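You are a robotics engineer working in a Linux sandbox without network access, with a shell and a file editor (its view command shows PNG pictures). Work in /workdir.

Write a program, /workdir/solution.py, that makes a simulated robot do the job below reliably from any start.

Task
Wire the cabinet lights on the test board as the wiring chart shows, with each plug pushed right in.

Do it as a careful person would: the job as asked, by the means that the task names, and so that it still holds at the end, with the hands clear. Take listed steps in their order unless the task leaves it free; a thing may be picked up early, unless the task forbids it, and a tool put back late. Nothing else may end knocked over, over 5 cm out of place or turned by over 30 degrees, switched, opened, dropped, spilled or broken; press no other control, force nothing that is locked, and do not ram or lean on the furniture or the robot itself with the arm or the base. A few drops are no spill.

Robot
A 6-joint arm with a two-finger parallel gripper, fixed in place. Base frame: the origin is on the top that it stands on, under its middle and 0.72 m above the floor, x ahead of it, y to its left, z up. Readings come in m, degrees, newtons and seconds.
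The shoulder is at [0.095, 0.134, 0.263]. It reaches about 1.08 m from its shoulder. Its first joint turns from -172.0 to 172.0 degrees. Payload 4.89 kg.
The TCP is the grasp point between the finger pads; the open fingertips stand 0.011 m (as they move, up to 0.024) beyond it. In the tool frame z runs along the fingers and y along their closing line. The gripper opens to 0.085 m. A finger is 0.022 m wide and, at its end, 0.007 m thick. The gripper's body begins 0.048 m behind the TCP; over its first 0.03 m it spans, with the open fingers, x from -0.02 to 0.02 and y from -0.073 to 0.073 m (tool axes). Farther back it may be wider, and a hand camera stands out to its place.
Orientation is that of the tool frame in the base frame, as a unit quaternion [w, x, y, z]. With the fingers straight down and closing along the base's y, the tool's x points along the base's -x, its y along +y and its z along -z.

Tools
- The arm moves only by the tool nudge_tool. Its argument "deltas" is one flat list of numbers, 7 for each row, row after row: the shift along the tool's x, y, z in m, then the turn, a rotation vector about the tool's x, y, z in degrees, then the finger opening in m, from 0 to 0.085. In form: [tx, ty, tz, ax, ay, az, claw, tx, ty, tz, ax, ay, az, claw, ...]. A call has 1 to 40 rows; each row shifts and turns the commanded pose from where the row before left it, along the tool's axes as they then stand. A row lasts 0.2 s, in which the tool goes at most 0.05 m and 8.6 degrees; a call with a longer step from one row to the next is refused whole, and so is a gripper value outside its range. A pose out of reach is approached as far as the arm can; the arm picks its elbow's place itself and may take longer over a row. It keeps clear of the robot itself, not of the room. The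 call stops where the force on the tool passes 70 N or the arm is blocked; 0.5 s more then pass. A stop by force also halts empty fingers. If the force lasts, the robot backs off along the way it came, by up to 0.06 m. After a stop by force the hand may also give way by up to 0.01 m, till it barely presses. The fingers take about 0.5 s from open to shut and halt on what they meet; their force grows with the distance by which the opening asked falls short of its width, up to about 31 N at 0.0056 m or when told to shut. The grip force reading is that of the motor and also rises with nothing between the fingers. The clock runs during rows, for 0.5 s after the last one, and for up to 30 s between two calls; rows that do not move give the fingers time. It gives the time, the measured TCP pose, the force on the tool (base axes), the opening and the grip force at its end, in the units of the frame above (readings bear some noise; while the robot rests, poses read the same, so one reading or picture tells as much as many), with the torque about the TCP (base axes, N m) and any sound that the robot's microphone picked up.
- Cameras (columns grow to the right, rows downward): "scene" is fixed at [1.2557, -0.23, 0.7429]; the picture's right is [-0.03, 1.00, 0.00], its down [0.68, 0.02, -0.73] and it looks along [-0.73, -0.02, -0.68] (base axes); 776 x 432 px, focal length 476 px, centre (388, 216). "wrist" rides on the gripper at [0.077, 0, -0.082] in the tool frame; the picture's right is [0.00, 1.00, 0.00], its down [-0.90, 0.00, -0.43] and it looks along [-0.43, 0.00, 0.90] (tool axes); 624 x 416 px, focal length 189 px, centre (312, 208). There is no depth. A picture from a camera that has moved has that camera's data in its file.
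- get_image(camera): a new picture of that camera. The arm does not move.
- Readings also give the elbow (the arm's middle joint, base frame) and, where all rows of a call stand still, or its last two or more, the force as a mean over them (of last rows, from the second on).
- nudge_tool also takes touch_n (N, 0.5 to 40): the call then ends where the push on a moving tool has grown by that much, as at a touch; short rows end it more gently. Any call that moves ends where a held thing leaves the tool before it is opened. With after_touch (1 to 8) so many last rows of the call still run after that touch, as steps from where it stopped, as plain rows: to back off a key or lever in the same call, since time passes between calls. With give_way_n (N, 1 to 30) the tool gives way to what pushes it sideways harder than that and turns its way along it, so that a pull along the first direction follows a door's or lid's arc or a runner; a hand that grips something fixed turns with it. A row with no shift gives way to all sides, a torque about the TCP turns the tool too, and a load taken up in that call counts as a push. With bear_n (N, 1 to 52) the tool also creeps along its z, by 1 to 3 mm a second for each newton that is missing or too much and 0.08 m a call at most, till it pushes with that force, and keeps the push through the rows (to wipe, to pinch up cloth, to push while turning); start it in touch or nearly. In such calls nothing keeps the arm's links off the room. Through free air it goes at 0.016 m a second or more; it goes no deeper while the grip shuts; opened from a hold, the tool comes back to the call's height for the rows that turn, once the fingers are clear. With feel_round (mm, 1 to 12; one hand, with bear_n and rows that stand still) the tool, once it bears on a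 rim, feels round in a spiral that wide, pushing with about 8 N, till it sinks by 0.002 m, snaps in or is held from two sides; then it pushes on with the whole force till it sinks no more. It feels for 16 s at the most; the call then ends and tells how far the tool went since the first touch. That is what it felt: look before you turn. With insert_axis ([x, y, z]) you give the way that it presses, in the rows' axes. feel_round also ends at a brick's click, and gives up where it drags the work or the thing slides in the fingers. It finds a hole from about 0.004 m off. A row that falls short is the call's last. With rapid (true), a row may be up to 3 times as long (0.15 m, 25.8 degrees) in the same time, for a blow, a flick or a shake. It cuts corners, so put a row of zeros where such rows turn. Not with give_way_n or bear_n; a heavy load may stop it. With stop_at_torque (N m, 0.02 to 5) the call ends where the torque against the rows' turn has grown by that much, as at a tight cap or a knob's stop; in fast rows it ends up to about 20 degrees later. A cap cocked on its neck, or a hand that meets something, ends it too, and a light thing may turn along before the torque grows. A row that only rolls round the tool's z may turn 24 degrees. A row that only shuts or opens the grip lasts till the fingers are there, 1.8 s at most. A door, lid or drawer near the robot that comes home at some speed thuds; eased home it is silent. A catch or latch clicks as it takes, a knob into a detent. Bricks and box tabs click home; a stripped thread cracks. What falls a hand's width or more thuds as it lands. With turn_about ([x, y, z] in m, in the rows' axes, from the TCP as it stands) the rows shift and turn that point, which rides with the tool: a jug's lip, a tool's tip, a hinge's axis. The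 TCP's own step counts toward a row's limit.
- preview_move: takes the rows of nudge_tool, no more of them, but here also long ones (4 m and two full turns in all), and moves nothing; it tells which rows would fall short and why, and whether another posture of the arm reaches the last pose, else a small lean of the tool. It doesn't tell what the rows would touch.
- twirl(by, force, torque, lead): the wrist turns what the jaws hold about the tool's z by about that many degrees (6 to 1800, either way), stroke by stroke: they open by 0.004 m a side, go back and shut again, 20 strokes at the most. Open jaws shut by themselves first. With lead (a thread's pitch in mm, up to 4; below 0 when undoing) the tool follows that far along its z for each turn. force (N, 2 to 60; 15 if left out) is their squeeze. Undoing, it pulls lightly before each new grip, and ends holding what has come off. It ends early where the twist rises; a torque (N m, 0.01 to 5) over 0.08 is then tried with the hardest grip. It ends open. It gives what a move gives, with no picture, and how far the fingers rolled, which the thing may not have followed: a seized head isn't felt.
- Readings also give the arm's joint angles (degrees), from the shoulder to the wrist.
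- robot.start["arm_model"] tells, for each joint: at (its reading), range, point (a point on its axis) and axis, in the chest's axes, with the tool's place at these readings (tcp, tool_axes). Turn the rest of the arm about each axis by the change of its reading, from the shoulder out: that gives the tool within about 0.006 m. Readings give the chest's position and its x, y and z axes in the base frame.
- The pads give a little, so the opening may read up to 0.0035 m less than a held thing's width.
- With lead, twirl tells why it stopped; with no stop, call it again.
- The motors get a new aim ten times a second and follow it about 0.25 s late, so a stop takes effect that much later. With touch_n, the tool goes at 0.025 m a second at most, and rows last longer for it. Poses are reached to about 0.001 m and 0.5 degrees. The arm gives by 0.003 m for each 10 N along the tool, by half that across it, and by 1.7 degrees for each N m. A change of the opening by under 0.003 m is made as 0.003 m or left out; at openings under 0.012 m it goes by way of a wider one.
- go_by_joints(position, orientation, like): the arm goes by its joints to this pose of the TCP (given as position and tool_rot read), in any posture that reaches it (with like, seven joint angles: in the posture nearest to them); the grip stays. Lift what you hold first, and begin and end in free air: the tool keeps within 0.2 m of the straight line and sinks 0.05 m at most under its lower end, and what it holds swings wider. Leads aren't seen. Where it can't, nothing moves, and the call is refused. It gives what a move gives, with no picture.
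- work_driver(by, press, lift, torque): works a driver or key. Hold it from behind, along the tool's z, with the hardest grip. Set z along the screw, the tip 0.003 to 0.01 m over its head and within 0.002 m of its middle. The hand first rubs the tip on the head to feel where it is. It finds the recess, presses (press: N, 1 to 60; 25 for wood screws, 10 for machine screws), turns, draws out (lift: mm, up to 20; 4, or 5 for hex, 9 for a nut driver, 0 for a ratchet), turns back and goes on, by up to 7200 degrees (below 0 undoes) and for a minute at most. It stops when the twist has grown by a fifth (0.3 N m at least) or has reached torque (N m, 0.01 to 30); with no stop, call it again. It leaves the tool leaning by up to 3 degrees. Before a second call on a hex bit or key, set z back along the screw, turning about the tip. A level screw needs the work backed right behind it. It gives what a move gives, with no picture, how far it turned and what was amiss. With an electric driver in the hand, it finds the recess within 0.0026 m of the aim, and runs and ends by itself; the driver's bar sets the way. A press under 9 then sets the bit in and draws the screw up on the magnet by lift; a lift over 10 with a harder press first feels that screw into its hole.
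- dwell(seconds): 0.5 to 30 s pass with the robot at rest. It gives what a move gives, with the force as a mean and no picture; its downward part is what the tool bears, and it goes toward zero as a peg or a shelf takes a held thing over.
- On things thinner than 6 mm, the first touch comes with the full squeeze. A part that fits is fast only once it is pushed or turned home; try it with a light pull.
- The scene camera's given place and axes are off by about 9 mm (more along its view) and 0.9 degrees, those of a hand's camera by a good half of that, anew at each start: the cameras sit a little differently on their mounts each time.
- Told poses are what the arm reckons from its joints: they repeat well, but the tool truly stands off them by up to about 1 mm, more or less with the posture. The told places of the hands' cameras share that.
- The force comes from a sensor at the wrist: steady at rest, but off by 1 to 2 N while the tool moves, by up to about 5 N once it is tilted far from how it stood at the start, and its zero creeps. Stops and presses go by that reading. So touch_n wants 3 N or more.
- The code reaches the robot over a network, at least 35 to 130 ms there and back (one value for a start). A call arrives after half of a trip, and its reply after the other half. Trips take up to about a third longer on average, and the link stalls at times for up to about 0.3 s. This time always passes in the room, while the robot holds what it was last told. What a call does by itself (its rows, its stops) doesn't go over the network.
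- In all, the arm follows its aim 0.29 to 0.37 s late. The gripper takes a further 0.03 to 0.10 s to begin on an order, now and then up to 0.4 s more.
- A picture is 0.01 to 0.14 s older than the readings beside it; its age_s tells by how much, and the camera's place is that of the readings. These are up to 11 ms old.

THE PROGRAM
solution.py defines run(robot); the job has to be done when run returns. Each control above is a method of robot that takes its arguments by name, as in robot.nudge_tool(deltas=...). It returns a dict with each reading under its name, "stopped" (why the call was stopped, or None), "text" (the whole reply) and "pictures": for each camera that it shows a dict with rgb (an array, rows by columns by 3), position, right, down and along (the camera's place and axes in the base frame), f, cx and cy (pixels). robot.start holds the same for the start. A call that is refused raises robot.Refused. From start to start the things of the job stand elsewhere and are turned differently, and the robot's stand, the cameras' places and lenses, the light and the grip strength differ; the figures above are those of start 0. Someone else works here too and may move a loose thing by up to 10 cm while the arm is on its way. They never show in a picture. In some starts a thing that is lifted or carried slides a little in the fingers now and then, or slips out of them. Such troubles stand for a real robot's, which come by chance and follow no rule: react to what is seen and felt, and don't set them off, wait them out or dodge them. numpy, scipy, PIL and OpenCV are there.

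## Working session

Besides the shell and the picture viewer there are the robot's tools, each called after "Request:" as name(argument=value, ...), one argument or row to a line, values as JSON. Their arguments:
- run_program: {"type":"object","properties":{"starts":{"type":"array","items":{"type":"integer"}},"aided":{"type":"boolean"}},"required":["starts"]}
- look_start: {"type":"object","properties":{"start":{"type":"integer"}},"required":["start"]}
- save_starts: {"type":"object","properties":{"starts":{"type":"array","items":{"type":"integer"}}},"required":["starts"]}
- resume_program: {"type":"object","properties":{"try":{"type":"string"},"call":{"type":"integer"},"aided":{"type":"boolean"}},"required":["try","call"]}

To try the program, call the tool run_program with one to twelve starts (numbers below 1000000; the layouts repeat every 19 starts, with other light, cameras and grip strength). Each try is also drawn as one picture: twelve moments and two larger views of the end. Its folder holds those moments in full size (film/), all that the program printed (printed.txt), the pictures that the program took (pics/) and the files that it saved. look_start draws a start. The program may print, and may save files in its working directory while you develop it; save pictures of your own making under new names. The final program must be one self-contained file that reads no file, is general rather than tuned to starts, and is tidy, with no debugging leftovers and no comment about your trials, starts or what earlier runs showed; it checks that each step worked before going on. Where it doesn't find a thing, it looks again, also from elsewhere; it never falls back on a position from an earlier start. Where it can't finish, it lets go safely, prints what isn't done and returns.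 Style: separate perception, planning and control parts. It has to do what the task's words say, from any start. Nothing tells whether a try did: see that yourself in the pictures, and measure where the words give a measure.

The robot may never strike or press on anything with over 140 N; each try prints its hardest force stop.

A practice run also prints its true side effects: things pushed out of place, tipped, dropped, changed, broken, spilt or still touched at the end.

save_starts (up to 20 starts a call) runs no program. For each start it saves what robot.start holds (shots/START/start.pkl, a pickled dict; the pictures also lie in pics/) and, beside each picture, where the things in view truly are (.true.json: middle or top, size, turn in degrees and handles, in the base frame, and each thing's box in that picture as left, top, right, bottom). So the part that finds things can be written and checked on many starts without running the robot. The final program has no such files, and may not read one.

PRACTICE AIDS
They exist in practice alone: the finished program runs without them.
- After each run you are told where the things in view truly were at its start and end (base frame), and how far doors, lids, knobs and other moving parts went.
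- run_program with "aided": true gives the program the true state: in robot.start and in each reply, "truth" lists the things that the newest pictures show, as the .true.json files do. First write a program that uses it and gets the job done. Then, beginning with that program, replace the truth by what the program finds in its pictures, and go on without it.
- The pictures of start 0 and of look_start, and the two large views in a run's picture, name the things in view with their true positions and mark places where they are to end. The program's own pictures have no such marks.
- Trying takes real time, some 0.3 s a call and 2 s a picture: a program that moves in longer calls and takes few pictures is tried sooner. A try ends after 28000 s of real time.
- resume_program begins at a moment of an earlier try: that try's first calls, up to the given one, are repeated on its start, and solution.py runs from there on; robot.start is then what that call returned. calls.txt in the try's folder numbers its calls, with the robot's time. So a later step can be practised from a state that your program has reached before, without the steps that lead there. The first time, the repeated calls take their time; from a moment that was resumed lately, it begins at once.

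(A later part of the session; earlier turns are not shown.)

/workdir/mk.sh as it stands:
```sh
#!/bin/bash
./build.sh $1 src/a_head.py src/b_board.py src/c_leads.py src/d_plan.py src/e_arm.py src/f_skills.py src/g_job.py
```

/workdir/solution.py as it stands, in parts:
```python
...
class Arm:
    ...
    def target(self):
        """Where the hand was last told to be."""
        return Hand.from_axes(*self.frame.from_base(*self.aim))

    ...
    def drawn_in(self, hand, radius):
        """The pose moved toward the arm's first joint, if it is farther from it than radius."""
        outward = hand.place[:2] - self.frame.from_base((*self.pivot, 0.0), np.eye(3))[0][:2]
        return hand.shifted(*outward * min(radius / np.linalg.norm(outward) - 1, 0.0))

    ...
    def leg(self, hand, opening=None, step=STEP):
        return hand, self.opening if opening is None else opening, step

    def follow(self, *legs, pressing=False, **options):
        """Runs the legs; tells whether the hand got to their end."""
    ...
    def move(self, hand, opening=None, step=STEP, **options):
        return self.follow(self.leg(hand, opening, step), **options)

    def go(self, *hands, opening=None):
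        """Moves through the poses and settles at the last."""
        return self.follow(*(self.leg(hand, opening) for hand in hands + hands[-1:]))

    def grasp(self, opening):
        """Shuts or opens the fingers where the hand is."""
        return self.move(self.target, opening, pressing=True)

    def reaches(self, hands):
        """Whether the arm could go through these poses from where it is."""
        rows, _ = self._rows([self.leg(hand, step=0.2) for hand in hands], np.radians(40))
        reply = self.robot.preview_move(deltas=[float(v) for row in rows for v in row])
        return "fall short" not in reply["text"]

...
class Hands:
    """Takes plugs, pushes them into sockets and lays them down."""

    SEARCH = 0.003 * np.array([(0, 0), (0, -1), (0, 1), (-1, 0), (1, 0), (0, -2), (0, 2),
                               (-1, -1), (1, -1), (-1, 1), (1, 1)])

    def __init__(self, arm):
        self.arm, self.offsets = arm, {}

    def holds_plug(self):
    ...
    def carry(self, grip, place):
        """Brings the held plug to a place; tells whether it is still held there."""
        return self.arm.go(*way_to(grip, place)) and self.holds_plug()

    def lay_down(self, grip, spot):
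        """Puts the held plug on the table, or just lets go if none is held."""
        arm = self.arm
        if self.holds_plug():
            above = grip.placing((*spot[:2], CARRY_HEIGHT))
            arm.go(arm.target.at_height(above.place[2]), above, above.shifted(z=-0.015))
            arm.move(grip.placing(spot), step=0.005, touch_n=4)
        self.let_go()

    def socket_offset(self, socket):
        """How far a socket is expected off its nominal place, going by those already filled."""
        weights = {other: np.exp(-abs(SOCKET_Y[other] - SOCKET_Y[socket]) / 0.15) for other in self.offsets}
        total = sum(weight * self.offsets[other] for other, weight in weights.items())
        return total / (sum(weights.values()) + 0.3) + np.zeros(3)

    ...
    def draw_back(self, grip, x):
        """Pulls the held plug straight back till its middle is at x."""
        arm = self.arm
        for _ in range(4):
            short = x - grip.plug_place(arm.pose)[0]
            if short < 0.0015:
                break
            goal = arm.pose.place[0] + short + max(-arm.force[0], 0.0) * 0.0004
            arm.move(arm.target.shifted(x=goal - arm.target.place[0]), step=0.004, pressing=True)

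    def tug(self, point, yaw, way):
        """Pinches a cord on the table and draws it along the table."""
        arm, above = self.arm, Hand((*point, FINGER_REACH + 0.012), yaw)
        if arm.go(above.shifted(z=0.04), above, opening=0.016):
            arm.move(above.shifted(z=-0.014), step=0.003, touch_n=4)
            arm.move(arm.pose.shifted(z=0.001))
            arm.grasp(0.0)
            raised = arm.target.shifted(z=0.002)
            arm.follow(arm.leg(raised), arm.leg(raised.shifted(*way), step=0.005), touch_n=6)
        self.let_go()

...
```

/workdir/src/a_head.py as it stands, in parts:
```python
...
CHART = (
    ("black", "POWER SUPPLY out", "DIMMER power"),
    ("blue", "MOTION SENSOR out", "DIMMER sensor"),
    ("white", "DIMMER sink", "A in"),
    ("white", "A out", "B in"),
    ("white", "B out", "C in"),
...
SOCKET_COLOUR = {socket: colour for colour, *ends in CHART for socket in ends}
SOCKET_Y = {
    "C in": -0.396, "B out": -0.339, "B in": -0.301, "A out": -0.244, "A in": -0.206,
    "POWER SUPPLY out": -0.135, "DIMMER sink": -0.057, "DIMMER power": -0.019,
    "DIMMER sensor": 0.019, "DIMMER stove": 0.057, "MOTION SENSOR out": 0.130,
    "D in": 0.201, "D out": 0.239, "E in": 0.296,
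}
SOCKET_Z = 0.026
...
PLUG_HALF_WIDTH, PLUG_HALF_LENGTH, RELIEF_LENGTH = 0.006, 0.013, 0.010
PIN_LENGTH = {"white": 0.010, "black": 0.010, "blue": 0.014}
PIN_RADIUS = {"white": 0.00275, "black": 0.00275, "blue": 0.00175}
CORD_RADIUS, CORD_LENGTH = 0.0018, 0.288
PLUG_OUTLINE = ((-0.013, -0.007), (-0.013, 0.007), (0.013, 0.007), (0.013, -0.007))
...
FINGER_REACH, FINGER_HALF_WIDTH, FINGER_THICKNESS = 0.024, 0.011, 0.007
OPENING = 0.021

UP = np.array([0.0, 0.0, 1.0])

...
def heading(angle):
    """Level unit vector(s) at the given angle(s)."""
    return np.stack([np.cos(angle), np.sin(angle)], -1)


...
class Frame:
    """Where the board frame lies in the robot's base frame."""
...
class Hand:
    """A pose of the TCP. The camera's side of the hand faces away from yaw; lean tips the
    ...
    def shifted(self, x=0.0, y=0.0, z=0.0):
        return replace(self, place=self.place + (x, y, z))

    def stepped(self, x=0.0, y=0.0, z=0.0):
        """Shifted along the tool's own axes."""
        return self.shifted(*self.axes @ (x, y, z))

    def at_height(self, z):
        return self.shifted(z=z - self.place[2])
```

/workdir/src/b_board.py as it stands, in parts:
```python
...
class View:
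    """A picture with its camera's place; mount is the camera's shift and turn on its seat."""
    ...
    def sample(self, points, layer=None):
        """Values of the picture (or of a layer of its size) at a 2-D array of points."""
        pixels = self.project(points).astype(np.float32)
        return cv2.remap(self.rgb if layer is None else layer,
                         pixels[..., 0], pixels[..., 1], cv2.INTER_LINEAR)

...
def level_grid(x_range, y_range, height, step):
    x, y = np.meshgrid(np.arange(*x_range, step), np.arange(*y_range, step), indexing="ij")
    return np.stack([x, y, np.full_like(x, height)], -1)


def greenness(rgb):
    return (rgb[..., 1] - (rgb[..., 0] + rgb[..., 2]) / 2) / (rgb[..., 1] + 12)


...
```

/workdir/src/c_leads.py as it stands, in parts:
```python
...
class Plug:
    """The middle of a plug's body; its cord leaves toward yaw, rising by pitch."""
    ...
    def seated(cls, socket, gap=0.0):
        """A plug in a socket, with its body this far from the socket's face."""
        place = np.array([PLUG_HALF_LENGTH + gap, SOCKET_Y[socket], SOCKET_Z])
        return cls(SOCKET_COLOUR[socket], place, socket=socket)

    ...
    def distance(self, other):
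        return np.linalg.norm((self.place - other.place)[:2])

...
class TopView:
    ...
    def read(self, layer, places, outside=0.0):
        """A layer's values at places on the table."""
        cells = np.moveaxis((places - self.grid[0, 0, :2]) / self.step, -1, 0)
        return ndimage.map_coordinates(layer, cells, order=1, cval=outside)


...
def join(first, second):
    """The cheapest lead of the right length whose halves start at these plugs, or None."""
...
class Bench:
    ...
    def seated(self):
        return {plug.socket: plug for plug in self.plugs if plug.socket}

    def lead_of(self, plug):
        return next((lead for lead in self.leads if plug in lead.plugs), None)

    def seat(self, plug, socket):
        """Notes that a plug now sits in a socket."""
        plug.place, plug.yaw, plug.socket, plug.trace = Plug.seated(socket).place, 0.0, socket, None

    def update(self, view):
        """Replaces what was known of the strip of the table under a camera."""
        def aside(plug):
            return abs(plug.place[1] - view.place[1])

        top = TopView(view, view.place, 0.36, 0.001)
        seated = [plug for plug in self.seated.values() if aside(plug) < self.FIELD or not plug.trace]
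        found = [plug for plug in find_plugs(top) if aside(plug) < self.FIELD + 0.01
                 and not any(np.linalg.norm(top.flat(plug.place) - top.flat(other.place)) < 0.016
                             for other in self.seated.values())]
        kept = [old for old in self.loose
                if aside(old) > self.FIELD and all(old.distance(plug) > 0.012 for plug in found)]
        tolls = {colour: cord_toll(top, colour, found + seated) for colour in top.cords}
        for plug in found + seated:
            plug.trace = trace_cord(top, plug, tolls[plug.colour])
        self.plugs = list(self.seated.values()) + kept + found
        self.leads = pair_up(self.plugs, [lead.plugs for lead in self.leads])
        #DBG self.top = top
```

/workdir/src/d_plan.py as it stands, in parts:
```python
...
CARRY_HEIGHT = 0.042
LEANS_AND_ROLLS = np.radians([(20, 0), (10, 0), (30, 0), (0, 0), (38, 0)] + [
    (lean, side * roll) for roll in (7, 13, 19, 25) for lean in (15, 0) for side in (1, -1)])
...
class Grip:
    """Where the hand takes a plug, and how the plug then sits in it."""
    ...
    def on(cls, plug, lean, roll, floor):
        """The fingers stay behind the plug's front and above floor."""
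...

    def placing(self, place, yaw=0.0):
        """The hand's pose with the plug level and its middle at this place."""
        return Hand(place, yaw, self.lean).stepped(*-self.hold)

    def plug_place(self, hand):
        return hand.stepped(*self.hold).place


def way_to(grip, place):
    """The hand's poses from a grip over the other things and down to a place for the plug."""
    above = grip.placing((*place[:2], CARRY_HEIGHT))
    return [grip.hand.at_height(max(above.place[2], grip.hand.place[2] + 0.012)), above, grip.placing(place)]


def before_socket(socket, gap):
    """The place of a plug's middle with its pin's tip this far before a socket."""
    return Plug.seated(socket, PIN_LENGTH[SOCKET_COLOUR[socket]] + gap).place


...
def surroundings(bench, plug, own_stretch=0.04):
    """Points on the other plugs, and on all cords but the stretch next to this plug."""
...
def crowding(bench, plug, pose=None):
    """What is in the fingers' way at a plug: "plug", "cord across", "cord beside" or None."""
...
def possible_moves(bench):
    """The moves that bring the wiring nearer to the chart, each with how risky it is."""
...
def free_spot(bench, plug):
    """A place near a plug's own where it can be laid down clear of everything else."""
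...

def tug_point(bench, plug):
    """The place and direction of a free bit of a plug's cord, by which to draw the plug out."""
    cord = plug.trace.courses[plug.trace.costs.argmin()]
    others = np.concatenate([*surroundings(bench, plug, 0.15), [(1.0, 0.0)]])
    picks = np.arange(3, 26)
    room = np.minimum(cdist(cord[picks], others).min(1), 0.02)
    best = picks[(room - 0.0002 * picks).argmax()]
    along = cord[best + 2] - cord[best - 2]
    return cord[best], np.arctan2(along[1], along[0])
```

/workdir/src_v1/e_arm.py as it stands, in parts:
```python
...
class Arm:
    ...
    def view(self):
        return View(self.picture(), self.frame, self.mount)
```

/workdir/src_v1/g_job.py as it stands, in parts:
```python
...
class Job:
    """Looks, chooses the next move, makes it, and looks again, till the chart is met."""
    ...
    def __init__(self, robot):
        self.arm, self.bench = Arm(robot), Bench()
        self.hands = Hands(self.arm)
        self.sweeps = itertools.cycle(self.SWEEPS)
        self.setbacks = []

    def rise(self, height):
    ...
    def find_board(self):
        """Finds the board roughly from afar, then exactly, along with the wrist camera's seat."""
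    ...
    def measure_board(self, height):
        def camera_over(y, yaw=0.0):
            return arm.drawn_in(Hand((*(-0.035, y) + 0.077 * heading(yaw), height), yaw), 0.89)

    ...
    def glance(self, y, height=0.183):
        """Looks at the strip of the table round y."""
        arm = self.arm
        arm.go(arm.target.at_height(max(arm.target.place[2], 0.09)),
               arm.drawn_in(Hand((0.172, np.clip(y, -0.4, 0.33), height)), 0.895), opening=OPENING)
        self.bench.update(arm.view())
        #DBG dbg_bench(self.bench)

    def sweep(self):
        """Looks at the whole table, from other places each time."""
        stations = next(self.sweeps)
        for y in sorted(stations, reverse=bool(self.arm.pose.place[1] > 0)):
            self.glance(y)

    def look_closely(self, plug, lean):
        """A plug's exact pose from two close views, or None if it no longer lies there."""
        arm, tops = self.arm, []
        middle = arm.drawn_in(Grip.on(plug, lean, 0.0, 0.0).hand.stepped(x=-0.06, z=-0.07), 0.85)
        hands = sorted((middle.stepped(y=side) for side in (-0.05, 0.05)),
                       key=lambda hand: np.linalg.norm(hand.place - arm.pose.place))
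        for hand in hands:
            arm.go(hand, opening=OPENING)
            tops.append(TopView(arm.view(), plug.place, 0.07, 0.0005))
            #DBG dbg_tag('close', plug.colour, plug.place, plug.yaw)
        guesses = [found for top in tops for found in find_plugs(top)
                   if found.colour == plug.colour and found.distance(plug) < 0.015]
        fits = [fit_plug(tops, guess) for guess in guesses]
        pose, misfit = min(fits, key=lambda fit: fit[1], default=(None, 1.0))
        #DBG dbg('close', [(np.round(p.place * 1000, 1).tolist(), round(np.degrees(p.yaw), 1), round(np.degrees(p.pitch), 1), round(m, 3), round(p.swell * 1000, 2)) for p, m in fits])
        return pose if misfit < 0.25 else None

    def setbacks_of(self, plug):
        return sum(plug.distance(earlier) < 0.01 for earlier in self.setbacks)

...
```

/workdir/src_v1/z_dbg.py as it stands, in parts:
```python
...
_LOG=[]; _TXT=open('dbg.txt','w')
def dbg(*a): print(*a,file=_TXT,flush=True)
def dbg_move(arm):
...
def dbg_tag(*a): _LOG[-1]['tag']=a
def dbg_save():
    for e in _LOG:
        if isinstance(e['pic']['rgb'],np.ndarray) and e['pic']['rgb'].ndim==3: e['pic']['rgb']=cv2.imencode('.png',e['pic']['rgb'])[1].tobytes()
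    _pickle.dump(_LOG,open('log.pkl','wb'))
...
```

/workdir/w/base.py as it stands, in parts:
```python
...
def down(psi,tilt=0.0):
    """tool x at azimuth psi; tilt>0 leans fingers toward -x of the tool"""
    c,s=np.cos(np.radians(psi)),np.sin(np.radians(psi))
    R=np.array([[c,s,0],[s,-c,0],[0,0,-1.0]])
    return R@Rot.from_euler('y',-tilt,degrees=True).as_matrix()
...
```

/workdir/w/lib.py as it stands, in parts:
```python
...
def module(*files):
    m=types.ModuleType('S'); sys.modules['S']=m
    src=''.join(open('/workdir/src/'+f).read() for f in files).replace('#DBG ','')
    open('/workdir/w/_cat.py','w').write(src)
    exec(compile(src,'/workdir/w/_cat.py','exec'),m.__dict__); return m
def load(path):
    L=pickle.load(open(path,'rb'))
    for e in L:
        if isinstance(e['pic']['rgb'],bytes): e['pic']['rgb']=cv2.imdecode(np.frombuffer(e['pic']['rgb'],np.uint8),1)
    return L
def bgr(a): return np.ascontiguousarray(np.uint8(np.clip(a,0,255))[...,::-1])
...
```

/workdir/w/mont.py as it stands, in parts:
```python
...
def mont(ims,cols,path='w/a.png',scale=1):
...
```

```bash
cd /workdir; awk '/PULL/{f=1} f' runs/013_start20/dbg.txt | sed 's/  mv t[0-9.]* //; s/ylr//' | cut -c1-120 | awk '/PULL|OUT/{print;n=0;o=/OUT/;next} {n++} !o&&n>=3'; cat > w/v2.py <<'E'
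from lib import *
S=module('a_head.py','b_board.py','c_leads.py')
L=load(sys.argv[1]+'/log.pkl')
ims={0:[],20:[]}
for e in L:
    if not e['tag'] or e['tag'][0]!='seat': continue
    v=S.View(e['pic'],S.Frame(*e['frame']),e['mount'])
    y=S.SOCKET_Y[e['tag'][1]]
    g=S.level_grid((-0.008,0.044),(y-0.01,y+0.01),0.032,0.0002)
    im=bgr(v.sample(g))
    for x in (0,0.026):
        r=int(round((x+0.008)/0.0002)); im[r,:8]=(0,0,255); im[r,-8:]=(0,0,255)
    ims[e['tag'][2] if len(e['tag'])>2 else 0].append(im)
mont(ims[0]+ims[20],max(len(ims[0]),len(ims[20])))
E
python3 w/v2.py runs/013_start20
```

```text
PULL MOTION SENSOR out
[23.8, 130.0, 47.6]  -0.1 19.7 -0.0 off [-0.2, -0.2, -0.2] F [-0.5, -0.1, -0.7] w 0.0121  
[23.9, 129.9, 47.5]  -0.1 19.9 -0.0 off [-1.3, -0.3, -0.3] F [-3.3, 0.8, -0.5] w 0.0121  
[24.1, 130.0, 47.3]  -0.0 20.3 -0.2 off [-2.3, -0.2, -0.5] F [-6.2, -0.7, 0.1] w 0.0121  
[23.9, 130.2, 47.2]  -0.1 20.4 -0.1 off [-3.7, 0.0, -0.6] F [-8.6, -0.4, 0.3] w 0.0121  
[24.0, 130.1, 47.1]  -0.1 20.6 -0.1 off [-4.8, -0.1, -0.7] F [-10.5, 0.6, 0.4] w 0.0121  
[24.1, 130.2, 46.9]  -0.1 20.7 -0.1 off [-5.9, 0.0, -0.9] F [-13.7, -1.2, 1.6] w 0.0121  
[24.2, 130.2, 46.9]  -0.1 20.9 -0.1 off [-7.0, 0.0, -0.9] F [-15.7, -0.1, -0.4] w 0.0121  
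[25.9, 130.0, 46.8]  -0.1 21.0 -0.1 off [-6.5, -0.2, -1.0] F [-17.1, 1.6, -0.7] w 0.0121  
[26.1, 130.0, 46.8]  -0.2 20.9 -0.2 off [0.2, 0.0, 0.0] F [-1.4, -0.1, -0.7] w 0.0121  
OUT MOTION SENSOR out 0.0022999996131400045
PULL DIMMER sensor
[24.2, 19.0, 48.3]  0.1 20.0 0.1 off [0.1, -0.0, 0.3] F [-0.6, -0.2, -0.2] w 0.0121  
[24.3, 18.9, 48.2]  0.1 20.3 0.1 off [-1.0, -0.1, 0.2] F [-3.5, 0.9, 0.1] w 0.0121  
[24.4, 18.8, 48.1]  -0.0 20.4 0.2 off [-2.1, -0.2, 0.1] F [-6.0, 2.0, 0.3] w 0.0121  
[24.4, 18.9, 48.0]  0.0 20.6 0.0 off [-3.3, -0.1, -0.0] F [-9.2, 0.7, 1.2] w 0.0121  
[24.5, 18.9, 47.9]  0.0 20.7 0.0 off [-4.4, -0.1, -0.1] F [-11.5, 1.7, 1.4] w 0.0121  
[24.6, 18.9, 47.8]  0.1 21.0 -0.1 off [-5.5, -0.1, -0.2] F [-14.7, 0.2, 2.6] w 0.0121  
[24.9, 19.0, 47.5]  0.1 21.1 -0.1 off [-6.4, -0.0, -0.5] F [-17.4, 0.8, 3.1] w 0.0121  
[25.7, 18.8, 47.4]  0.1 21.1 -0.1 off [-6.8, -0.2, -0.6] F [-17.7, 1.6, 2.9] w 0.0121  
[26.0, 18.8, 47.4]  0.1 21.2 -0.1 off [-7.7, -0.2, -0.6] F [-18.4, 2.0, 3.2] w 0.0121  
[27.0, 18.9, 47.5]  0.0 21.2 0.0 off [-7.9, -0.1, -0.5] F [-19.4, 2.4, 3.4] w 0.0121  
[32.7, 19.0, 47.7]  0.1 20.7 -0.1 off [-3.4, 0.0, -0.3] F [-5.7, 0.4, 2.0] w 0.0121  
[33.3, 18.9, 47.9]  0.1 20.4 -0.1 off [0.6, -0.1, 0.2] F [2.4, -0.5, 0.0] w 0.0121  
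OUT DIMMER sensor 0.00910005646937679
PULL DIMMER power
[24.0, -18.9, 47.8]  -0.1 20.0 -0.1 off [0.0, 0.0, -0.0] F [-0.5, -1.5, -0.2] w 0.0121  
[24.0, -18.9, 47.7]  -0.1 20.1 -0.1 off [-1.2, 0.0, -0.1] F [-3.4, -0.0, -0.1] w 0.0121  
[24.1, -19.0, 47.6]  -0.1 20.3 -0.0 off [-2.3, -0.1, -0.2] F [-6.0, 0.9, 0.0] w 0.0121  
[24.2, -19.0, 47.5]  -0.1 20.6 -0.1 off [-3.4, -0.1, -0.3] F [-9.1, -0.9, 1.1] w 0.0121  
[24.3, -19.0, 47.4]  -0.1 20.7 -0.1 off [-4.5, -0.1, -0.4] F [-11.7, 0.3, 1.5] w 0.0121  
[24.3, -18.9, 47.3]  0.1 21.0 -0.2 off [-5.7, 0.0, -0.5] F [-15.0, -1.0, 2.8] w 0.0121  
[24.4, -19.0, 47.2]  0.1 21.2 -0.2 off [-6.8, -0.1, -0.6] F [-17.6, -0.3, 3.0] w 0.0121  
[25.6, -19.2, 47.2]  -0.1 21.2 -0.1 off [-6.8, -0.3, -0.6] F [-16.6, 0.7, 3.2] w 0.0121  
[25.7, -19.2, 47.3]  0.1 21.1 -0.2 off [0.1, 0.0, 0.1] F [-0.9, -0.5, -0.2] w 0.0121  
OUT DIMMER power 0.0017001737140502314
PULL POWER SUPPLY out
[24.4, -135.3, 47.6]  -0.0 20.1 0.2 off [0.2, -0.2, -0.1] F [0.1, -0.1, -0.3] w 0.0121  
[24.4, -135.2, 47.5]  0.1 20.5 0.2 off [-1.0, -0.1, -0.2] F [-3.4, -1.4, 0.3] w 0.0121  
[24.5, -135.2, 47.4]  0.1 20.6 0.1 off [-2.1, -0.1, -0.3] F [-6.0, 0.2, 1.2] w 0.0121  
[24.6, -135.2, 47.3]  0.0 20.7 0.0 off [-3.2, -0.1, -0.4] F [-8.6, 1.4, 1.4] w 0.0121  
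[24.8, -135.1, 47.2]  0.2 21.0 -0.1 off [-4.2, 0.0, -0.5] F [-12.1, 0.6, 2.2] w 0.0121  
[25.8, -135.3, 47.2]  0.0 21.0 0.0 off [-4.4, -0.2, -0.5] F [-12.2, 1.3, 2.3] w 0.0121  
[27.2, -135.3, 47.4]  0.0 21.0 0.0 off [-4.2, -0.2, -0.3] F [-12.1, 1.4, 2.7] w 0.0121  
[30.5, -135.2, 47.5]  0.0 20.6 0.0 off [-2.1, -0.1, -0.2] F [-5.5, 0.3, 2.5] w 0.0121  
[31.7, -135.3, 47.7]  0.1 20.4 0.1 off [1.2, -0.1, 0.2] F [2.9, 1.0, -0.3] w 0.0121  {'heard': 'pop'}
OUT POWER SUPPLY out 0.007299998772140038
PULL A out
[24.0, -244.1, 47.4]  0.1 20.1 -0.1 off [-0.1, -0.0, -0.3] F [-0.2, 0.2, 0.4] w 0.0121  
[23.7, -244.1, 47.7]  0.1 19.6 -0.2 off [3.0, -0.0, 0.0] F [8.3, -1.1, 0.0] w 0.0121  
[23.1, -244.1, 48.3]  0.2 18.9 -0.2 off [5.8, -0.0, 0.6] F [16.5, -2.4, 0.0] w 0.0121  
[22.9, -244.1, 48.5]  0.1 18.5 -0.2 off [9.0, -0.0, 0.8] F [25.5, -3.6, -0.3] w 0.0121  
[22.8, -244.0, 48.7]  0.1 18.1 -0.2 off [12.3, 0.1, 1.0] F [35.0, -4.8, 0.0] w 0.0121  
[22.1, -244.0, 49.0]  0.1 17.4 -0.2 off [15.0, 0.1, 1.3] F [41.7, -6.2, -1.6] w 0.0121  
[22.0, -244.0, 49.1]  0.1 17.4 -0.2 off [-0.1, -0.0, 0.1] F [0.0, -0.1, -0.3] w 0.0121  
[22.1, -244.1, 49.0]  -0.0 17.6 -0.2 off [-1.2, -0.1, 0.0] F [-3.1, 1.6, 0.2] w 0.0121  
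[22.2, -244.0, 48.8]  0.1 17.8 -0.2 off [-2.3, 0.0, -0.2] F [-5.7, 0.4, 0.9] w 0.0121  
[22.3, -244.1, 48.7]  0.1 18.1 -0.3 off [-3.4, -0.1, -0.3] F [-8.4, 1.9, 1.9] w 0.0121  
[22.4, -244.2, 48.6]  0.1 18.3 -0.2 off [-4.5, -0.2, -0.4] F [-11.1, 3.0, 2.2] w 0.0121  
[22.5, -244.1, 48.6]  0.1 18.4 -0.3 off [-5.6, -0.1, -0.4] F [-13.9, 2.0, 0.2] w 0.0121  
[23.7, -244.2, 48.5]  0.1 18.4 -0.2 off [-5.6, -0.2, -0.5] F [-13.9, 2.3, 0.0] w 0.0121  
[23.7, -244.2, 48.5]  0.1 18.4 -0.2 off [0.0, 0.0, 0.0] F [-0.2, 0.1, -0.4] w 0.0121  
OUT A out 0.0017001157140535128
```

View /workdir/w/a.png

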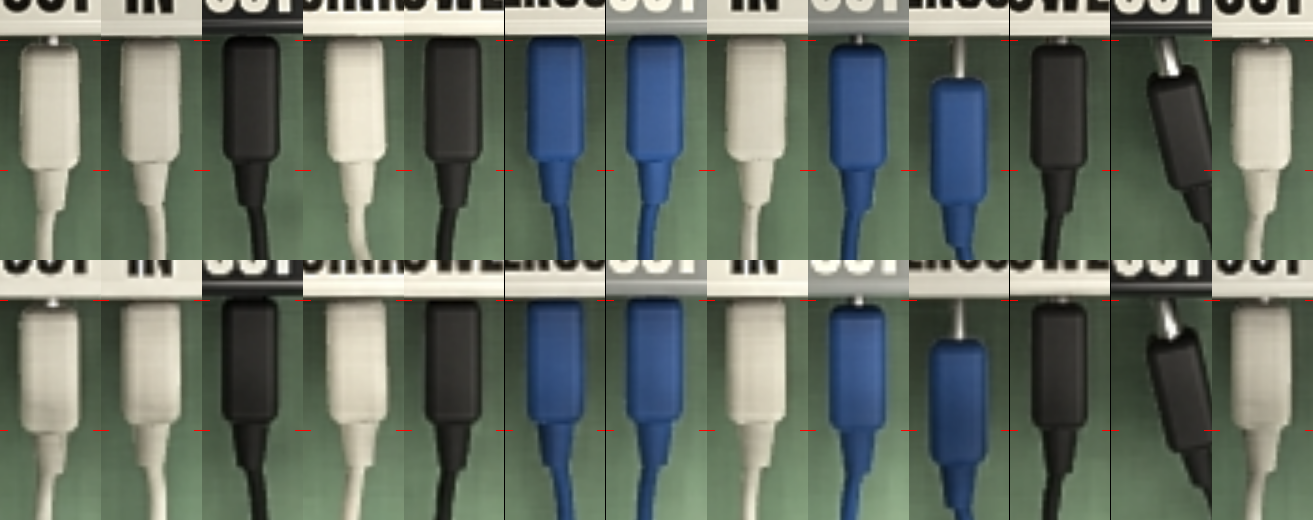

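```bash
cd /workdir; cat >> src/c_leads.py <<'E'


def socket_gap(view, socket):
    """How far a plug stands out of a socket, seen from right above; None if none is in it."""
    step, y = 0.0002, SOCKET_Y[socket]
    grid = level_grid((0.016, 0.040), (y - 0.007, y + 0.007), SOCKET_Z + PLUG_HALF_WIDTH, step)
    rgb, x, across = view.sample(grid), grid[:, 0, 0], grid[0, :, 1] - y
    body = rgb[x < 0.021][:, abs(across) < 0.003].mean((0, 1))
    if greenness(body) > 0.1:
        return None
    edges = []
    for side in (-1, 1):
        shoulder = rgb[:, abs(side * across - 0.0045) < 0.0006].mean(1)
        change = np.linalg.norm(ndimage.gaussian_filter1d(shoulder, 0.0005 / step, 0, order=1), axis=1)
        steep, _ = ndimage.label(change > 0.6 * change.max())
        edges.append(np.average(x, weights=change * (steep == 1)))
    return np.mean(edges) - SEATED_SHOULDER
E
sed -i 's/^CORD_RADIUS, CORD_LENGTH = /SEATED_SHOULDER = 0.024\n&/' src/a_head.py
cat > w/t10.py <<'E'
from lib import *
S=module('a_head.py','b_board.py','c_leads.py')
for d in sys.argv[1:]:
  L=load(d+'/log.pkl')
  for e in L:
    if not e['tag'] or e['tag'][0]!='seat': continue
    v=S.View(e['pic'],S.Frame(*e['frame']),e['mount'])
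    g=S.socket_gap(v,e['tag'][1])
    y=S.SOCKET_Y[e['tag'][1]]
    gr=[S.greenness(v.sample(S.level_grid((0.016,0.021),(y+o-0.003,y+o+0.003),0.032,0.0005)).mean((0,1))) for o in (0,-0.015,0.015)]
    print(e['tag'][1:],g and round(g*1000,2),np.round(gr,2))
E
python3 w/t10.py runs/013_start20
```

```text
('B out', 0) 1.39 [0.03 0.18 0.16]
('B out', 20) 1.95 [0.03 0.18 0.17]
('B in', 0) -0.15 [0.03 0.18 0.16]
('B in', 20) 0.25 [0.03 0.17 0.17]
('POWER SUPPLY out', 0) -0.2 [0.02 0.18 0.17]
('POWER SUPPLY out', 20) -0.05 [0.02 0.18 0.17]
('DIMMER sink', 0) -0.35 [0.03 0.18 0.17]
('DIMMER sink', 20) -0.4 [0.03 0.17 0.17]
('DIMMER power', 0) -0.02 [0.02 0.18 0.16]
('DIMMER power', 20) 0.36 [0.02 0.17 0.16]
('DIMMER sensor', 0) -0.52 [-0.1   0.17  0.17]
('DIMMER sensor', 20) 0.25 [-0.1   0.17  0.17]
('MOTION SENSOR out', 0) -0.58 [-0.1   0.18  0.16]
('MOTION SENSOR out', 20) 0.01 [-0.09  0.18  0.16]
('E in', 0) -0.5 [0.03 0.18 0.17]
('E in', 20) 0.06 [0.03 0.18 0.17]
('MOTION SENSOR out', 0) 1.21 [-0.1   0.18  0.16]
('MOTION SENSOR out', 20) 1.66 [-0.09  0.18  0.17]
('DIMMER sensor', 0) 8.16 [-0.1   0.17  0.17]
('DIMMER sensor', 20) 8.35 [-0.09  0.17  0.17]
('DIMMER power', 0) 1.32 [0.02 0.18 0.17]
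('DIMMER power', 20) 1.34 [0.02 0.17 0.17]
('POWER SUPPLY out', 0) 2.93 [0.08 0.18 0.17]
('POWER SUPPLY out', 20) 1.69 [0.08 0.18 0.17]
('A out', 0) 1.3 [0.03 0.18 0.15]
('A out', 20) 1.16 [0.03 0.17 0.16]
```

```bash
cd /workdir; python3 - <<'E'
def sub(f,a,b,n=1):
    s=open('src/'+f).read(); assert s.count(a)==n,(f,a,s.count(a))
    open('src/'+f,'w').write(s.replace(a,b))
sub('c_leads.py','''    if greenness(body) > 0.1:
        return None''','''    if greenness(body) > np.median(greenness(rgb[x > 0.03][:, abs(across) > 0.005])) - 0.04:
        return None''')
sub('a_head.py','SEATED_SHOULDER = 0.024\n','SEATED_SHOULDER, SEATED_TOLERANCE = 0.024, 0.0008\n')
s=open('src/d_plan.py').read()
i=s.index('def tug_point')
s=s[:i]+'''def out_of_the_way(places):
    """How far places lie outside the part of the table where plugs are easy to take."""
    return np.linalg.norm(places - np.clip(places, (0.05, -0.43), (0.19, 0.32)), axis=-1)


def plan_tug(bench, plug):
    """A free bit of a plug's cord, its direction, and the way to draw it to free the plug."""
    cord = plug.trace.courses[plug.trace.costs.argmin()]
    others = np.concatenate([*surroundings(bench, plug, 0.15), [(1.0, 0.0)]])
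    picks = np.arange(3, 26)
    room = np.minimum(cdist(cord[picks], others).min(1), 0.02)
    best = picks[(room - 0.0002 * picks - 0.1 * out_of_the_way(cord[picks])).argmax()]
    along = cord[best + 2] - cord[best - 2]
    yaw, turns = np.arctan2(along[1], along[0]), np.radians(np.arange(-180, 180, 30))
    ways = 0.04 * heading(yaw + turns)
    return cord[best], yaw, ways[(abs(turns) + 80 * out_of_the_way(plug.place[:2] + ways)).argmin()]
'''
open('src/d_plan.py','w').write(s)
sub('d_plan.py','''    def placing(self, place, yaw=0.0):''','''    def taken_at(self, hand):
        """The grip as it comes out if the fingers shut at this pose instead."""
        shift = (hand.place - self.hand.place) @ self.hand.axes
        return Grip(hand, self.lean, self.hold - shift * (1, 0, 1))

    def placing(self, place, yaw=0.0):''')
E
cat > src/f_skills.py <<'E'


# ======================================================================================
# Control: handling plugs
# ======================================================================================

class Hands:
    """Takes plugs, pushes them into sockets and lays them down."""

    SEARCH = 0.003 * np.array([(0, 0), (0, -1), (0, 1), (-1, 0), (1, 0), (0, -2), (0, 2),
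                               (-1, -1), (1, -1), (-1, 1), (1, 1)])
    STIFFNESS, HARDEST_PUSH = 3300.0, 55.0

    def __init__(self, arm):
        self.arm, self.offsets = arm, {}

    def holds_plug(self):
        return self.arm.opening == 0 and 0.008 < self.arm.width < 0.014

    def choose_grip(self, plug, goal, floor):
        """The best grip with which the arm can bring a plug to a place, or None."""
        for lean, roll in LEANS_AND_ROLLS:
            grip = Grip.on(plug, lean, roll, floor)
            end = grip.placing(goal).shifted(x=-0.03)
            if self.arm.reaches([grip.hand.stepped(z=-0.04), grip.hand.stepped(z=0.003),
                                 *way_to(grip, goal), end, end.stepped(z=-0.04)]):
                return grip
        return None

    def take(self, grip):
        """Shuts the fingers on a plug, a little higher if they land on something.

        Gives the grip as it came out, or None with the hand open and up again."""
        arm = self.arm
        if arm.go(grip.hand.stepped(z=-0.04), grip.hand.stepped(z=-0.016), opening=OPENING):
            if not arm.move(grip.hand, step=0.005, touch_n=5):
                arm.move(arm.pose.stepped(z=-0.001))
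            if np.linalg.norm(arm.pose.place - grip.hand.place) < 0.004:
                arm.grasp(0.0)
                if self.holds_plug():
                    return grip.taken_at(arm.pose)
        self.let_go()
        return None

    def relax(self):
        """Takes the load off the hand where it is."""
        arm = self.arm
        arm.follow(arm.leg(arm.pose, step=0.004), arm.leg(arm.pose), pressing=True)

    def let_go(self):
        arm = self.arm
        arm.grasp(OPENING)
        arm.move(arm.target.stepped(z=-0.04))

    def carry(self, grip, place):
        """Brings the held plug to a place; tells whether it is still held there."""
        return self.arm.go(*way_to(grip, place)) and self.holds_plug()

    def lay_down(self, grip, spot):
        """Puts the held plug on the table, or just lets go if none is held."""
        arm = self.arm
        if self.holds_plug():
            above = grip.placing((*spot[:2], CARRY_HEIGHT))
            arm.go(arm.target.at_height(above.place[2]), above, above.shifted(z=-0.015))
        self.put_down()

    def put_down(self):
        """Lowers a held plug till it touches something, and lets go."""
        if self.holds_plug():
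            self.arm.move(self.arm.target.at_height(FINGER_REACH + 0.003), step=0.005, touch_n=4)
        self.let_go()

    def socket_offset(self, socket):
        """How far a socket is expected off its nominal place, going by those already filled."""
        weights = {other: np.exp(-abs(SOCKET_Y[other] - SOCKET_Y[socket]) / 0.15) for other in self.offsets}
        total = sum(weight * self.offsets[other] for other, weight in weights.items())
        return total / (sum(weights.values()) + 0.5) + np.zeros(3)

    def insert(self, grip, socket):
        """Finds the socket with the held plug, pushes the plug in and lets go of it."""
        arm = self.arm
        for aside in self.SEARCH:
            mouth = before_socket(socket, 0.0) + self.socket_offset(socket) + (0.0, *aside)
            arm.follow(arm.leg(grip.placing(mouth).shifted(x=0.004), step=0.01),
                       arm.leg(grip.placing(mouth).shifted(x=0.003)))
            outcome = self.push(grip, mouth[0], PIN_LENGTH[SOCKET_COLOUR[socket]])
            #DBG dbg('push', socket, aside, outcome)
            if outcome == "in":
                self.relax()
                offset = grip.plug_place(arm.pose) - Plug.seated(socket).place
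                if np.linalg.norm(offset) < 0.0025:
                    self.offsets[socket] = offset
                #DBG dbg('offset', socket, np.round(offset * 1000, 1))
                self.let_go()
                return True
            if not self.holds_plug():
                return False
            self.draw_back(grip, mouth[0] + (0.004 if outcome == "missed" else 0.012))
            if outcome == "jammed":
                break
        return False

    def advance(self, step):
        """Pushes the held plug a step toward the board; tells whether it is still held."""
        arm = self.arm
        return arm.move(arm.target.shifted(x=-step), step=0.002, pressing=True) and self.holds_plug()

    def push(self, grip, mouth, pin_length):
        """Pushes in short steps till the plug is "in", has "missed" the hole or is "jammed"."""
        arm, depth, step, firm = self.arm, -0.003, 0.008, np.inf
        arm.heard, idle = "", arm.force[0]
        while self.advance(step):
            last, depth = depth, mouth - grip.plug_place(arm.pose)[0]
            force, still = arm.force[0] - idle, depth - last < 0.0005
            if "snap" in arm.heard:
                if still and force > firm:
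                    break
                firm, step = min(firm, force + 4.0), 0.0025
            elif (depth < 0.001 and force > 9) or (depth < 0.004 and force > 20 and still):
                return "missed"
            else:
                step = 0.0035
            step = min(step, (self.HARDEST_PUSH - force) / self.STIFFNESS)
            if step < 0.001 or depth > pin_length + 0.004:
                break
        return "in" if "snap" in arm.heard else "jammed"

    def press_home(self, grip, force):
        """Takes a plug that stands a little out of its socket and presses it in."""
        arm, grip = self.arm, self.take(grip)
        if grip:
            idle = arm.force[0]
            while (self.advance(0.003) and arm.force[0] - idle < force
                   and grip.plug_place(arm.pose)[0] > PLUG_HALF_LENGTH - 0.004):
                pass
            self.relax()
            self.let_go()

    def draw_back(self, grip, x):
        """Pulls the held plug straight back till its middle is at x."""
        arm = self.arm
        for _ in range(4):
            short = x - grip.plug_place(arm.pose)[0]
            if short < 0.0015:
                break
            goal = arm.pose.place[0] + min(short, 0.012) + max(-arm.force[0], 0.0) / self.STIFFNESS
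            arm.move(arm.target.shifted(x=goal - arm.target.place[0]), step=0.004, pressing=True)

    def tug(self, point, yaw, way):
        """Pinches a cord on the table and draws it along the table."""
        arm, above = self.arm, Hand((*point, FINGER_REACH + 0.012), yaw)
        if arm.go(above.shifted(z=0.04), above, opening=0.016):
            arm.move(above.shifted(z=-0.014), step=0.003, touch_n=4)
            arm.move(arm.pose.shifted(z=0.001))
            arm.grasp(0.0)
            raised = arm.target.shifted(z=0.002)
            arm.follow(arm.leg(raised), arm.leg(raised.shifted(*way), step=0.005), touch_n=6)
        self.let_go()
E
python3 - <<'E'
s=open('/workdir/src/g_job.py').read()
i=s.index('    def setbacks_of'); 
s=s[:i]+'''    def gap_at(self, socket):
        """How far the plug stands out of a socket, or None if there is none."""
        arm = self.arm
        camera = Hand((0.0, SOCKET_Y[socket], 0.18), lean=self.leans[socket])
        arm.go(camera.stepped(*-CAMERA_ON_HAND), opening=OPENING)
        gap = socket_gap(arm.view(), socket)
        #DBG dbg_tag('seat', socket, 20); dbg('gap', socket, gap and round(gap * 1000, 2))
        return gap

    def secure(self, socket):
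        """Checks that a plug is right in, and presses it if not; tells whether it is in."""
        gap = self.gap_at(socket)
        for force in (32.0, 45.0):
            if gap is not None and gap > SEATED_TOLERANCE:
                self.hands.press_home(Grip.on(Plug.seated(socket, gap), self.leans[socket], 0.0, 0.0), force)
                gap = self.gap_at(socket)
        if gap is not None and gap < 2 * SEATED_TOLERANCE:
            return True
        if gap is None:
            self.bench.forget(self.bench.seated[socket])
        else:
            self.unplug(self.bench.seated[socket], gap)
        return False

    def setbacks_of(self, plug):
        return sum(plug.distance(earlier) < 0.01 for earlier in self.setbacks)

    def plug_in(self, plug, socket):
        """Tries to bring a loose plug home in a socket."""
        bench, hands = self.bench, self.hands
        goal = before_socket(socket, 0.008) + hands.socket_offset(socket)
        grip = hands.choose_grip(plug, goal, 0.0015)
        pose = grip and self.look_closely(plug, grip.lean)
        if grip and not pose and self.setbacks_of(plug) < 2:
            return False
        crowd = pose and crowding(bench, plug, pose)
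        #DBG dbg('crowd', crowd, pose and pose.raised, grip and np.degrees([grip.lean, grip.hand.roll]))
        if not pose or (crowd in ("plug", "cord across") and not pose.raised) or self.setbacks_of(plug) > 1:
            hands.tug(*plan_tug(bench, plug))
            return False
        grip = hands.take(Grip.on(pose, grip.lean, grip.hand.roll, 0.004 if crowd else 0.0015))
        if not grip:
            return False
        if not (hands.carry(grip, goal) and hands.insert(grip, socket)):
            hands.lay_down(grip, free_spot(bench, plug))
            return False
        bench.seat(plug, socket)
        self.leans[socket] = grip.lean
        return self.secure(socket)

    def unplug(self, plug, gap=0.0):
        """Takes a plug out of its socket and lays it on the table."""
        grip = self.hands.take(Grip.on(Plug.seated(plug.socket, gap), self.leans[plug.socket], 0.0, 0.0))
        if grip:
            self.hands.draw_back(grip, before_socket(plug.socket, 0.01)[0])
            self.hands.lay_down(grip, free_spot(self.bench, plug))
        self.bench.forget(plug)

    def next_move(self):
        def cost(move):
            travel = abs(move.plug.place[1] - self.arm.pose.place[1])
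            return move.cost + 2.0 * travel + 4.0 * self.setbacks_of(move.plug)

        return min(possible_moves(self.bench), key=cost, default=None)

    def make(self, move):
        """Makes a move and looks at what came of it."""
        #DBG dbg('MOVE', round(move.cost, 1), move.plug.colour, move.plug.place.round(3), round(np.degrees(move.plug.yaw)), move.socket)
        plug, lead = move.plug, self.bench.lead_of(move.plug)
        involved = [end.place[1] for end in lead.plugs] + [SOCKET_Y.get(move.socket, plug.place[1])]
        if not move.socket:
            self.unplug(plug)
        elif not self.plug_in(plug, move.socket):
            self.setbacks.append(plug)
        self.glance((min(involved) + max(involved)) / 2)

    def wire(self):
        """Works till every plug has been seen right in its socket, or the attempts are spent."""
        bench = self.bench
        for _ in range(60):
            if len(bench.plugs) != len(SOCKET_Y):
                self.sweep()
            if move := self.next_move():
                self.make(move)
            elif len(bench.seated) < len(SOCKET_Y):
                self.sweep()
            elif all(map(self.secure, sorted(SOCKET_Y, key=SOCKET_Y.get, reverse=bool(self.arm.pose.place[1] > 0)))):
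                return

    def clear_hands(self):
        arm = self.arm
        if arm.opening == 0:
            self.hands.put_down()
        arm.go(arm.drawn_in(arm.target.at_height(max(arm.target.place[2], 0.16)), 0.85))

    def undone(self):
        return [f"{colour} lead {first} - {second}" for colour, first, second in CHART
                if not {first, second} <= self.bench.seated.keys()]


def run(robot):
    job = Job(robot)
    try:
        if job.find_board():
            job.wire()
        else:
            print("The test board was not found.")
    except robot.Refused as refusal:
        print("The robot refused a move:", refusal)
    finally:
        #DBG dbg_save()
        job.clear_hands()
    undone = job.undone()
    print("Not done: " + "; ".join(undone) if undone else "All leads are plugged in as the chart shows.")
'''
s=s.replace("        self.setbacks = []\n","        self.setbacks, self.leans = [], {}\n")
s=s.replace("round(m, 3), round(p.swell * 1000, 2)) for p, m in fits])","round(m, 3), p.free) for p, m in fits[:1]])")
s=s.replace("0.077 * heading(yaw)","CAMERA_ON_HAND[0] * heading(yaw)")
open('/workdir/src/g_job.py','w').write(s)
s=open('/workdir/src/a_head.py').read()
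s=s.replace("OPENING = 0.021\n","OPENING = 0.021\nCAMERA_ON_HAND = np.array([0.077, 0.0, -0.082])\n")
open('/workdir/src/a_head.py','w').write(s)
s=open('/workdir/src/c_leads.py').read()
s=s.replace('''    def update(self, view):''','''    def forget(self, plug):
        """Notes that a plug is no longer where it was."""
        self.plugs.remove(plug)
        self.leads = [lead for lead in self.leads if plug not in lead.plugs]

    def update(self, view):''')
open('/workdir/src/c_leads.py','w').write(s)
s=open('/workdir/src/z_dbg.py').read()
s=s.replace("def dbg(*a): print(*a,file=_TXT,flush=True)","def dbg(*a): print(' '.join(map(str,a)).replace('np.float64',''),file=_TXT,flush=True)")
open('/workdir/src/z_dbg.py','w').write(s)
E
./mk.sh dbg; python3 -m pyflakes solution.py 2>/dev/null
```

```text
(no output)
```

Request:
run_program(
  starts=[38,41,45,48],
)

```text
start 38: the program ran to its end; ended at 526 s after 421 calls; force stops 0; side effects: none; picture: runs/014_start38/film.png
truly, at the start (base frame, m): white lead middle [0.883, -0.418, 0.002]; white plug middle [0.812, -0.481, 0.006], turned 114.0 degrees; white plug middle [0.788, -0.426, 0.006], turned 114.0 degrees; white lead middle [0.784, -0.46, 0.008]; white plug middle [0.703, -0.507, 0.006], turned 100.0 degrees; white plug middle [0.693, -0.448, 0.006], turned 100.0 degrees; white lead middle [0.671, -0.339, 0.002]; white plug middle [0.599, -0.401, 0.006], turned 112.0 degrees; white plug middle [0.577, -0.345, 0.006], turned 112.0 degrees; black lead middle [0.548, -0.163, 0.002]; black plug middle [0.558, -0.257, 0.006], turned 168.0 degrees; black plug middle [0.499, -0.245, 0.006], turned 168.0 degrees; blue lead middle [0.461, -0.136, 0.002]; blue plug middle [0.4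, -0.212, 0.006], turned 123.0 degrees; blue plug middle [0.368, -0.162, 0.006], turned 123.0 degrees; white lead middle [0.507, -0.04, 0.003]
truly, at the end (base frame, m): white lead middle [0.76, -0.489, 0.013]; white plug middle [0.717, -0.571, 0.026], turned 135.0 degrees; white plug middle [0.677, -0.531, 0.026], turned 135.0 degrees; white lead middle [0.69, -0.42, 0.014]; white plug middle [0.65, -0.504, 0.026], turned 135.0 degrees; white plug middle [0.609, -0.464, 0.026], turned 135.0 degrees; white lead middle [0.59, -0.325, 0.013]; white plug middle [0.583, -0.437, 0.026], turned 135.0 degrees; white plug middle [0.477, -0.332, 0.026], turned 135.0 degrees; black lead middle [0.527, -0.283, 0.047]; black plug middle [0.532, -0.387, 0.026], turned 136.0 degrees; black plug middle [0.45, -0.305, 0.026], turned 135.0 degrees; blue lead middle [0.432, -0.166, 0.014]; blue plug middle [0.422, -0.28, 0.026], turned 135.0 degrees; blue plug middle [0.343, -0.201, 0.026], turned 135.0 degrees; white lead middle [0.412, -0.149, 0.014]
All leads are plugged in as the chart shows.

start 41: the program ran to its end; ended at 554 s after 418 calls; force stops 0; side effects: none; picture: runs/014_start41/film.png
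truly, at the start (base frame, m): white lead middle [0.378, 0.125, 0.027]; white plug middle [0.314, 0.085, 0.011], turned 22.0 degrees; white plug middle [0.288, 0.1, 0.006], turned -43.0 degrees; white lead middle [0.441, 0.351, 0.004]; white plug middle [0.343, 0.33, 0.006], turned 88.0 degrees; white plug middle [0.36, 0.382, 0.006], turned 90.0 degrees; white lead middle [0.385, 0.328, 0.002]; white plug middle [0.293, 0.307, 0.006], turned 84.0 degrees; white plug middle [0.299, 0.367, 0.006], turned 84.0 degrees; black lead middle [0.407, 0.488, 0.002]; black plug middle [0.312, 0.488, 0.006], turned 72.0 degrees; black plug middle [0.331, 0.545, 0.006], turned 72.0 degrees; blue lead middle [0.432, 0.63, 0.002]; blue plug middle [0.345, 0.586, 0.006], turned 99.0 degrees; blue plug middle [0.336, 0.645, 0.006], turned 99.0 degrees; white lead middle [0.38, 0.758, 0.002]
truly, at the end (base frame, m): white lead middle [0.342, 0.167, 0.016]; white plug middle [0.253, 0.139, 0.026], turned 90.0 degrees; white plug middle [0.253, 0.196, 0.027], turned 90.0 degrees; white lead middle [0.338, 0.403, 0.015]; white plug middle [0.253, 0.329, 0.027], turned 90.0 degrees; white plug middle [0.253, 0.478, 0.026], turned 90.0 degrees; white lead middle [0.342, 0.267, 0.013]; white plug middle [0.253, 0.234, 0.026], turned 90.0 degrees; white plug middle [0.253, 0.291, 0.026], turned 91.0 degrees; black lead middle [0.34, 0.457, 0.013]; black plug middle [0.253, 0.4, 0.026], turned 90.0 degrees; black plug middle [0.253, 0.516, 0.026], turned 90.0 degrees; blue lead middle [0.341, 0.609, 0.013]; blue plug middle [0.251, 0.554, 0.026], turned 90.0 degrees; blue plug middle [0.251, 0.665, 0.026], turned 90.0 degrees; white lead middle [0.338, 0.663, 0.016]
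All leads are plugged in as the chart shows.

start 45: the program ran to its end; ended at 1148 s after 1023 calls; force stops 0; side effects: none; picture: runs/014_start45/film.png
truly, at the start (base frame, m): white lead middle [0.461, 0.179, 0.002]; white plug middle [0.366, 0.173, 0.006], turned 75.0 degrees; white plug middle [0.382, 0.231, 0.006], turned 75.0 degrees; white lead middle [0.486, 0.431, 0.003]; white plug middle [0.414, 0.369, 0.007], turned 112.0 degrees; white plug middle [0.39, 0.424, 0.006], turned 112.0 degrees; white lead middle [0.393, 0.37, 0.002]; white plug middle [0.3, 0.349, 0.006], turned 84.0 degrees; white plug middle [0.306, 0.409, 0.006], turned 84.0 degrees; black lead middle [0.425, 0.494, 0.002]; black plug middle [0.33, 0.493, 0.006], turned 72.0 degrees; black plug middle [0.348, 0.55, 0.006], turned 72.0 degrees; blue lead middle [0.398, 0.732, 0.002]; blue plug middle [0.34, 0.657, 0.006], turned 119.0 degrees; blue plug middle [0.302, 0.705, 0.006], turned 125.0 degrees; white lead middle [0.423, 0.752, 0.004]
truly, at the end (base frame, m): white lead middle [0.341, 0.218, 0.014]; white plug middle [0.252, 0.189, 0.026], turned 90.0 degrees; white plug middle [0.252, 0.246, 0.026], turned 90.0 degrees; white lead middle [0.337, 0.453, 0.016]; white plug middle [0.252, 0.379, 0.027], turned 90.0 degrees; white plug middle [0.252, 0.528, 0.026], turned 90.0 degrees; white lead middle [0.341, 0.313, 0.014]; white plug middle [0.252, 0.284, 0.026], turned 90.0 degrees; white plug middle [0.252, 0.341, 0.026], turned 90.0 degrees; black lead middle [0.339, 0.507, 0.013]; black plug middle [0.252, 0.45, 0.026], turned 90.0 degrees; black plug middle [0.252, 0.566, 0.026], turned 90.0 degrees; blue lead middle [0.34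, 0.659, 0.013]; blue plug middle [0.25, 0.604, 0.026], turned 90.0 degrees; blue plug middle [0.25, 0.715, 0.026], turned 90.0 degrees; white lead middle [0.338, 0.713, 0.016]
Not done: white lead D out - E in

start 48: the program ran to its end; ended at 578 s after 439 calls; force stops 0; side effects: none; picture: runs/014_start48/film.png
truly, at the start (base frame, m): white lead middle [0.34, 0.212, 0.002]; white plug middle [0.251, 0.181, 0.006], turned 92.0 degrees; white plug middle [0.249, 0.241, 0.006], turned 91.0 degrees; white lead middle [0.363, 0.296, 0.003]; white plug middle [0.267, 0.301, 0.006], turned 69.0 degrees; white plug middle [0.291, 0.356, 0.006], turned 68.0 degrees; white lead middle [0.288, 0.383, 0.002]; white plug middle [0.194, 0.398, 0.006], turned 63.0 degrees; white plug middle [0.222, 0.451, 0.006], turned 63.0 degrees; black lead middle [0.326, 0.606, 0.002]; black plug middle [0.265, 0.534, 0.006], turned 121.0 degrees; black plug middle [0.234, 0.585, 0.006], turned 121.0 degrees; blue lead middle [0.346, 0.7, 0.002]; blue plug middle [0.263, 0.649, 0.006], turned 103.0 degrees; blue plug middle [0.249, 0.708, 0.006], turned 103.0 degrees; white lead middle [0.29, 0.822, 0.002]
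truly, at the end (base frame, m): white lead middle [0.242, 0.218, 0.014]; white plug middle [0.153, 0.189, 0.026], turned 91.0 degrees; white plug middle [0.153, 0.246, 0.026], turned 90.0 degrees; white lead middle [0.242, 0.313, 0.014]; white plug middle [0.153, 0.284, 0.026], turned 90.0 degrees; white plug middle [0.153, 0.341, 0.027], turned 90.0 degrees; white lead middle [0.237, 0.453, 0.013]; white plug middle [0.153, 0.379, 0.026], turned 90.0 degrees; white plug middle [0.153, 0.528, 0.026], turned 90.0 degrees; black lead middle [0.24, 0.507, 0.014]; black plug middle [0.153, 0.45, 0.026], turned 90.0 degrees; black plug middle [0.153, 0.566, 0.026], turned 90.0 degrees; blue lead middle [0.241, 0.659, 0.013]; blue plug middle [0.151, 0.604, 0.026], turned 90.0 degrees; blue plug middle [0.151, 0.715, 0.026], turned 90.0 degrees; white lead middle [0.238, 0.713, 0.016]
All leads are plugged in as the chart shows.
```

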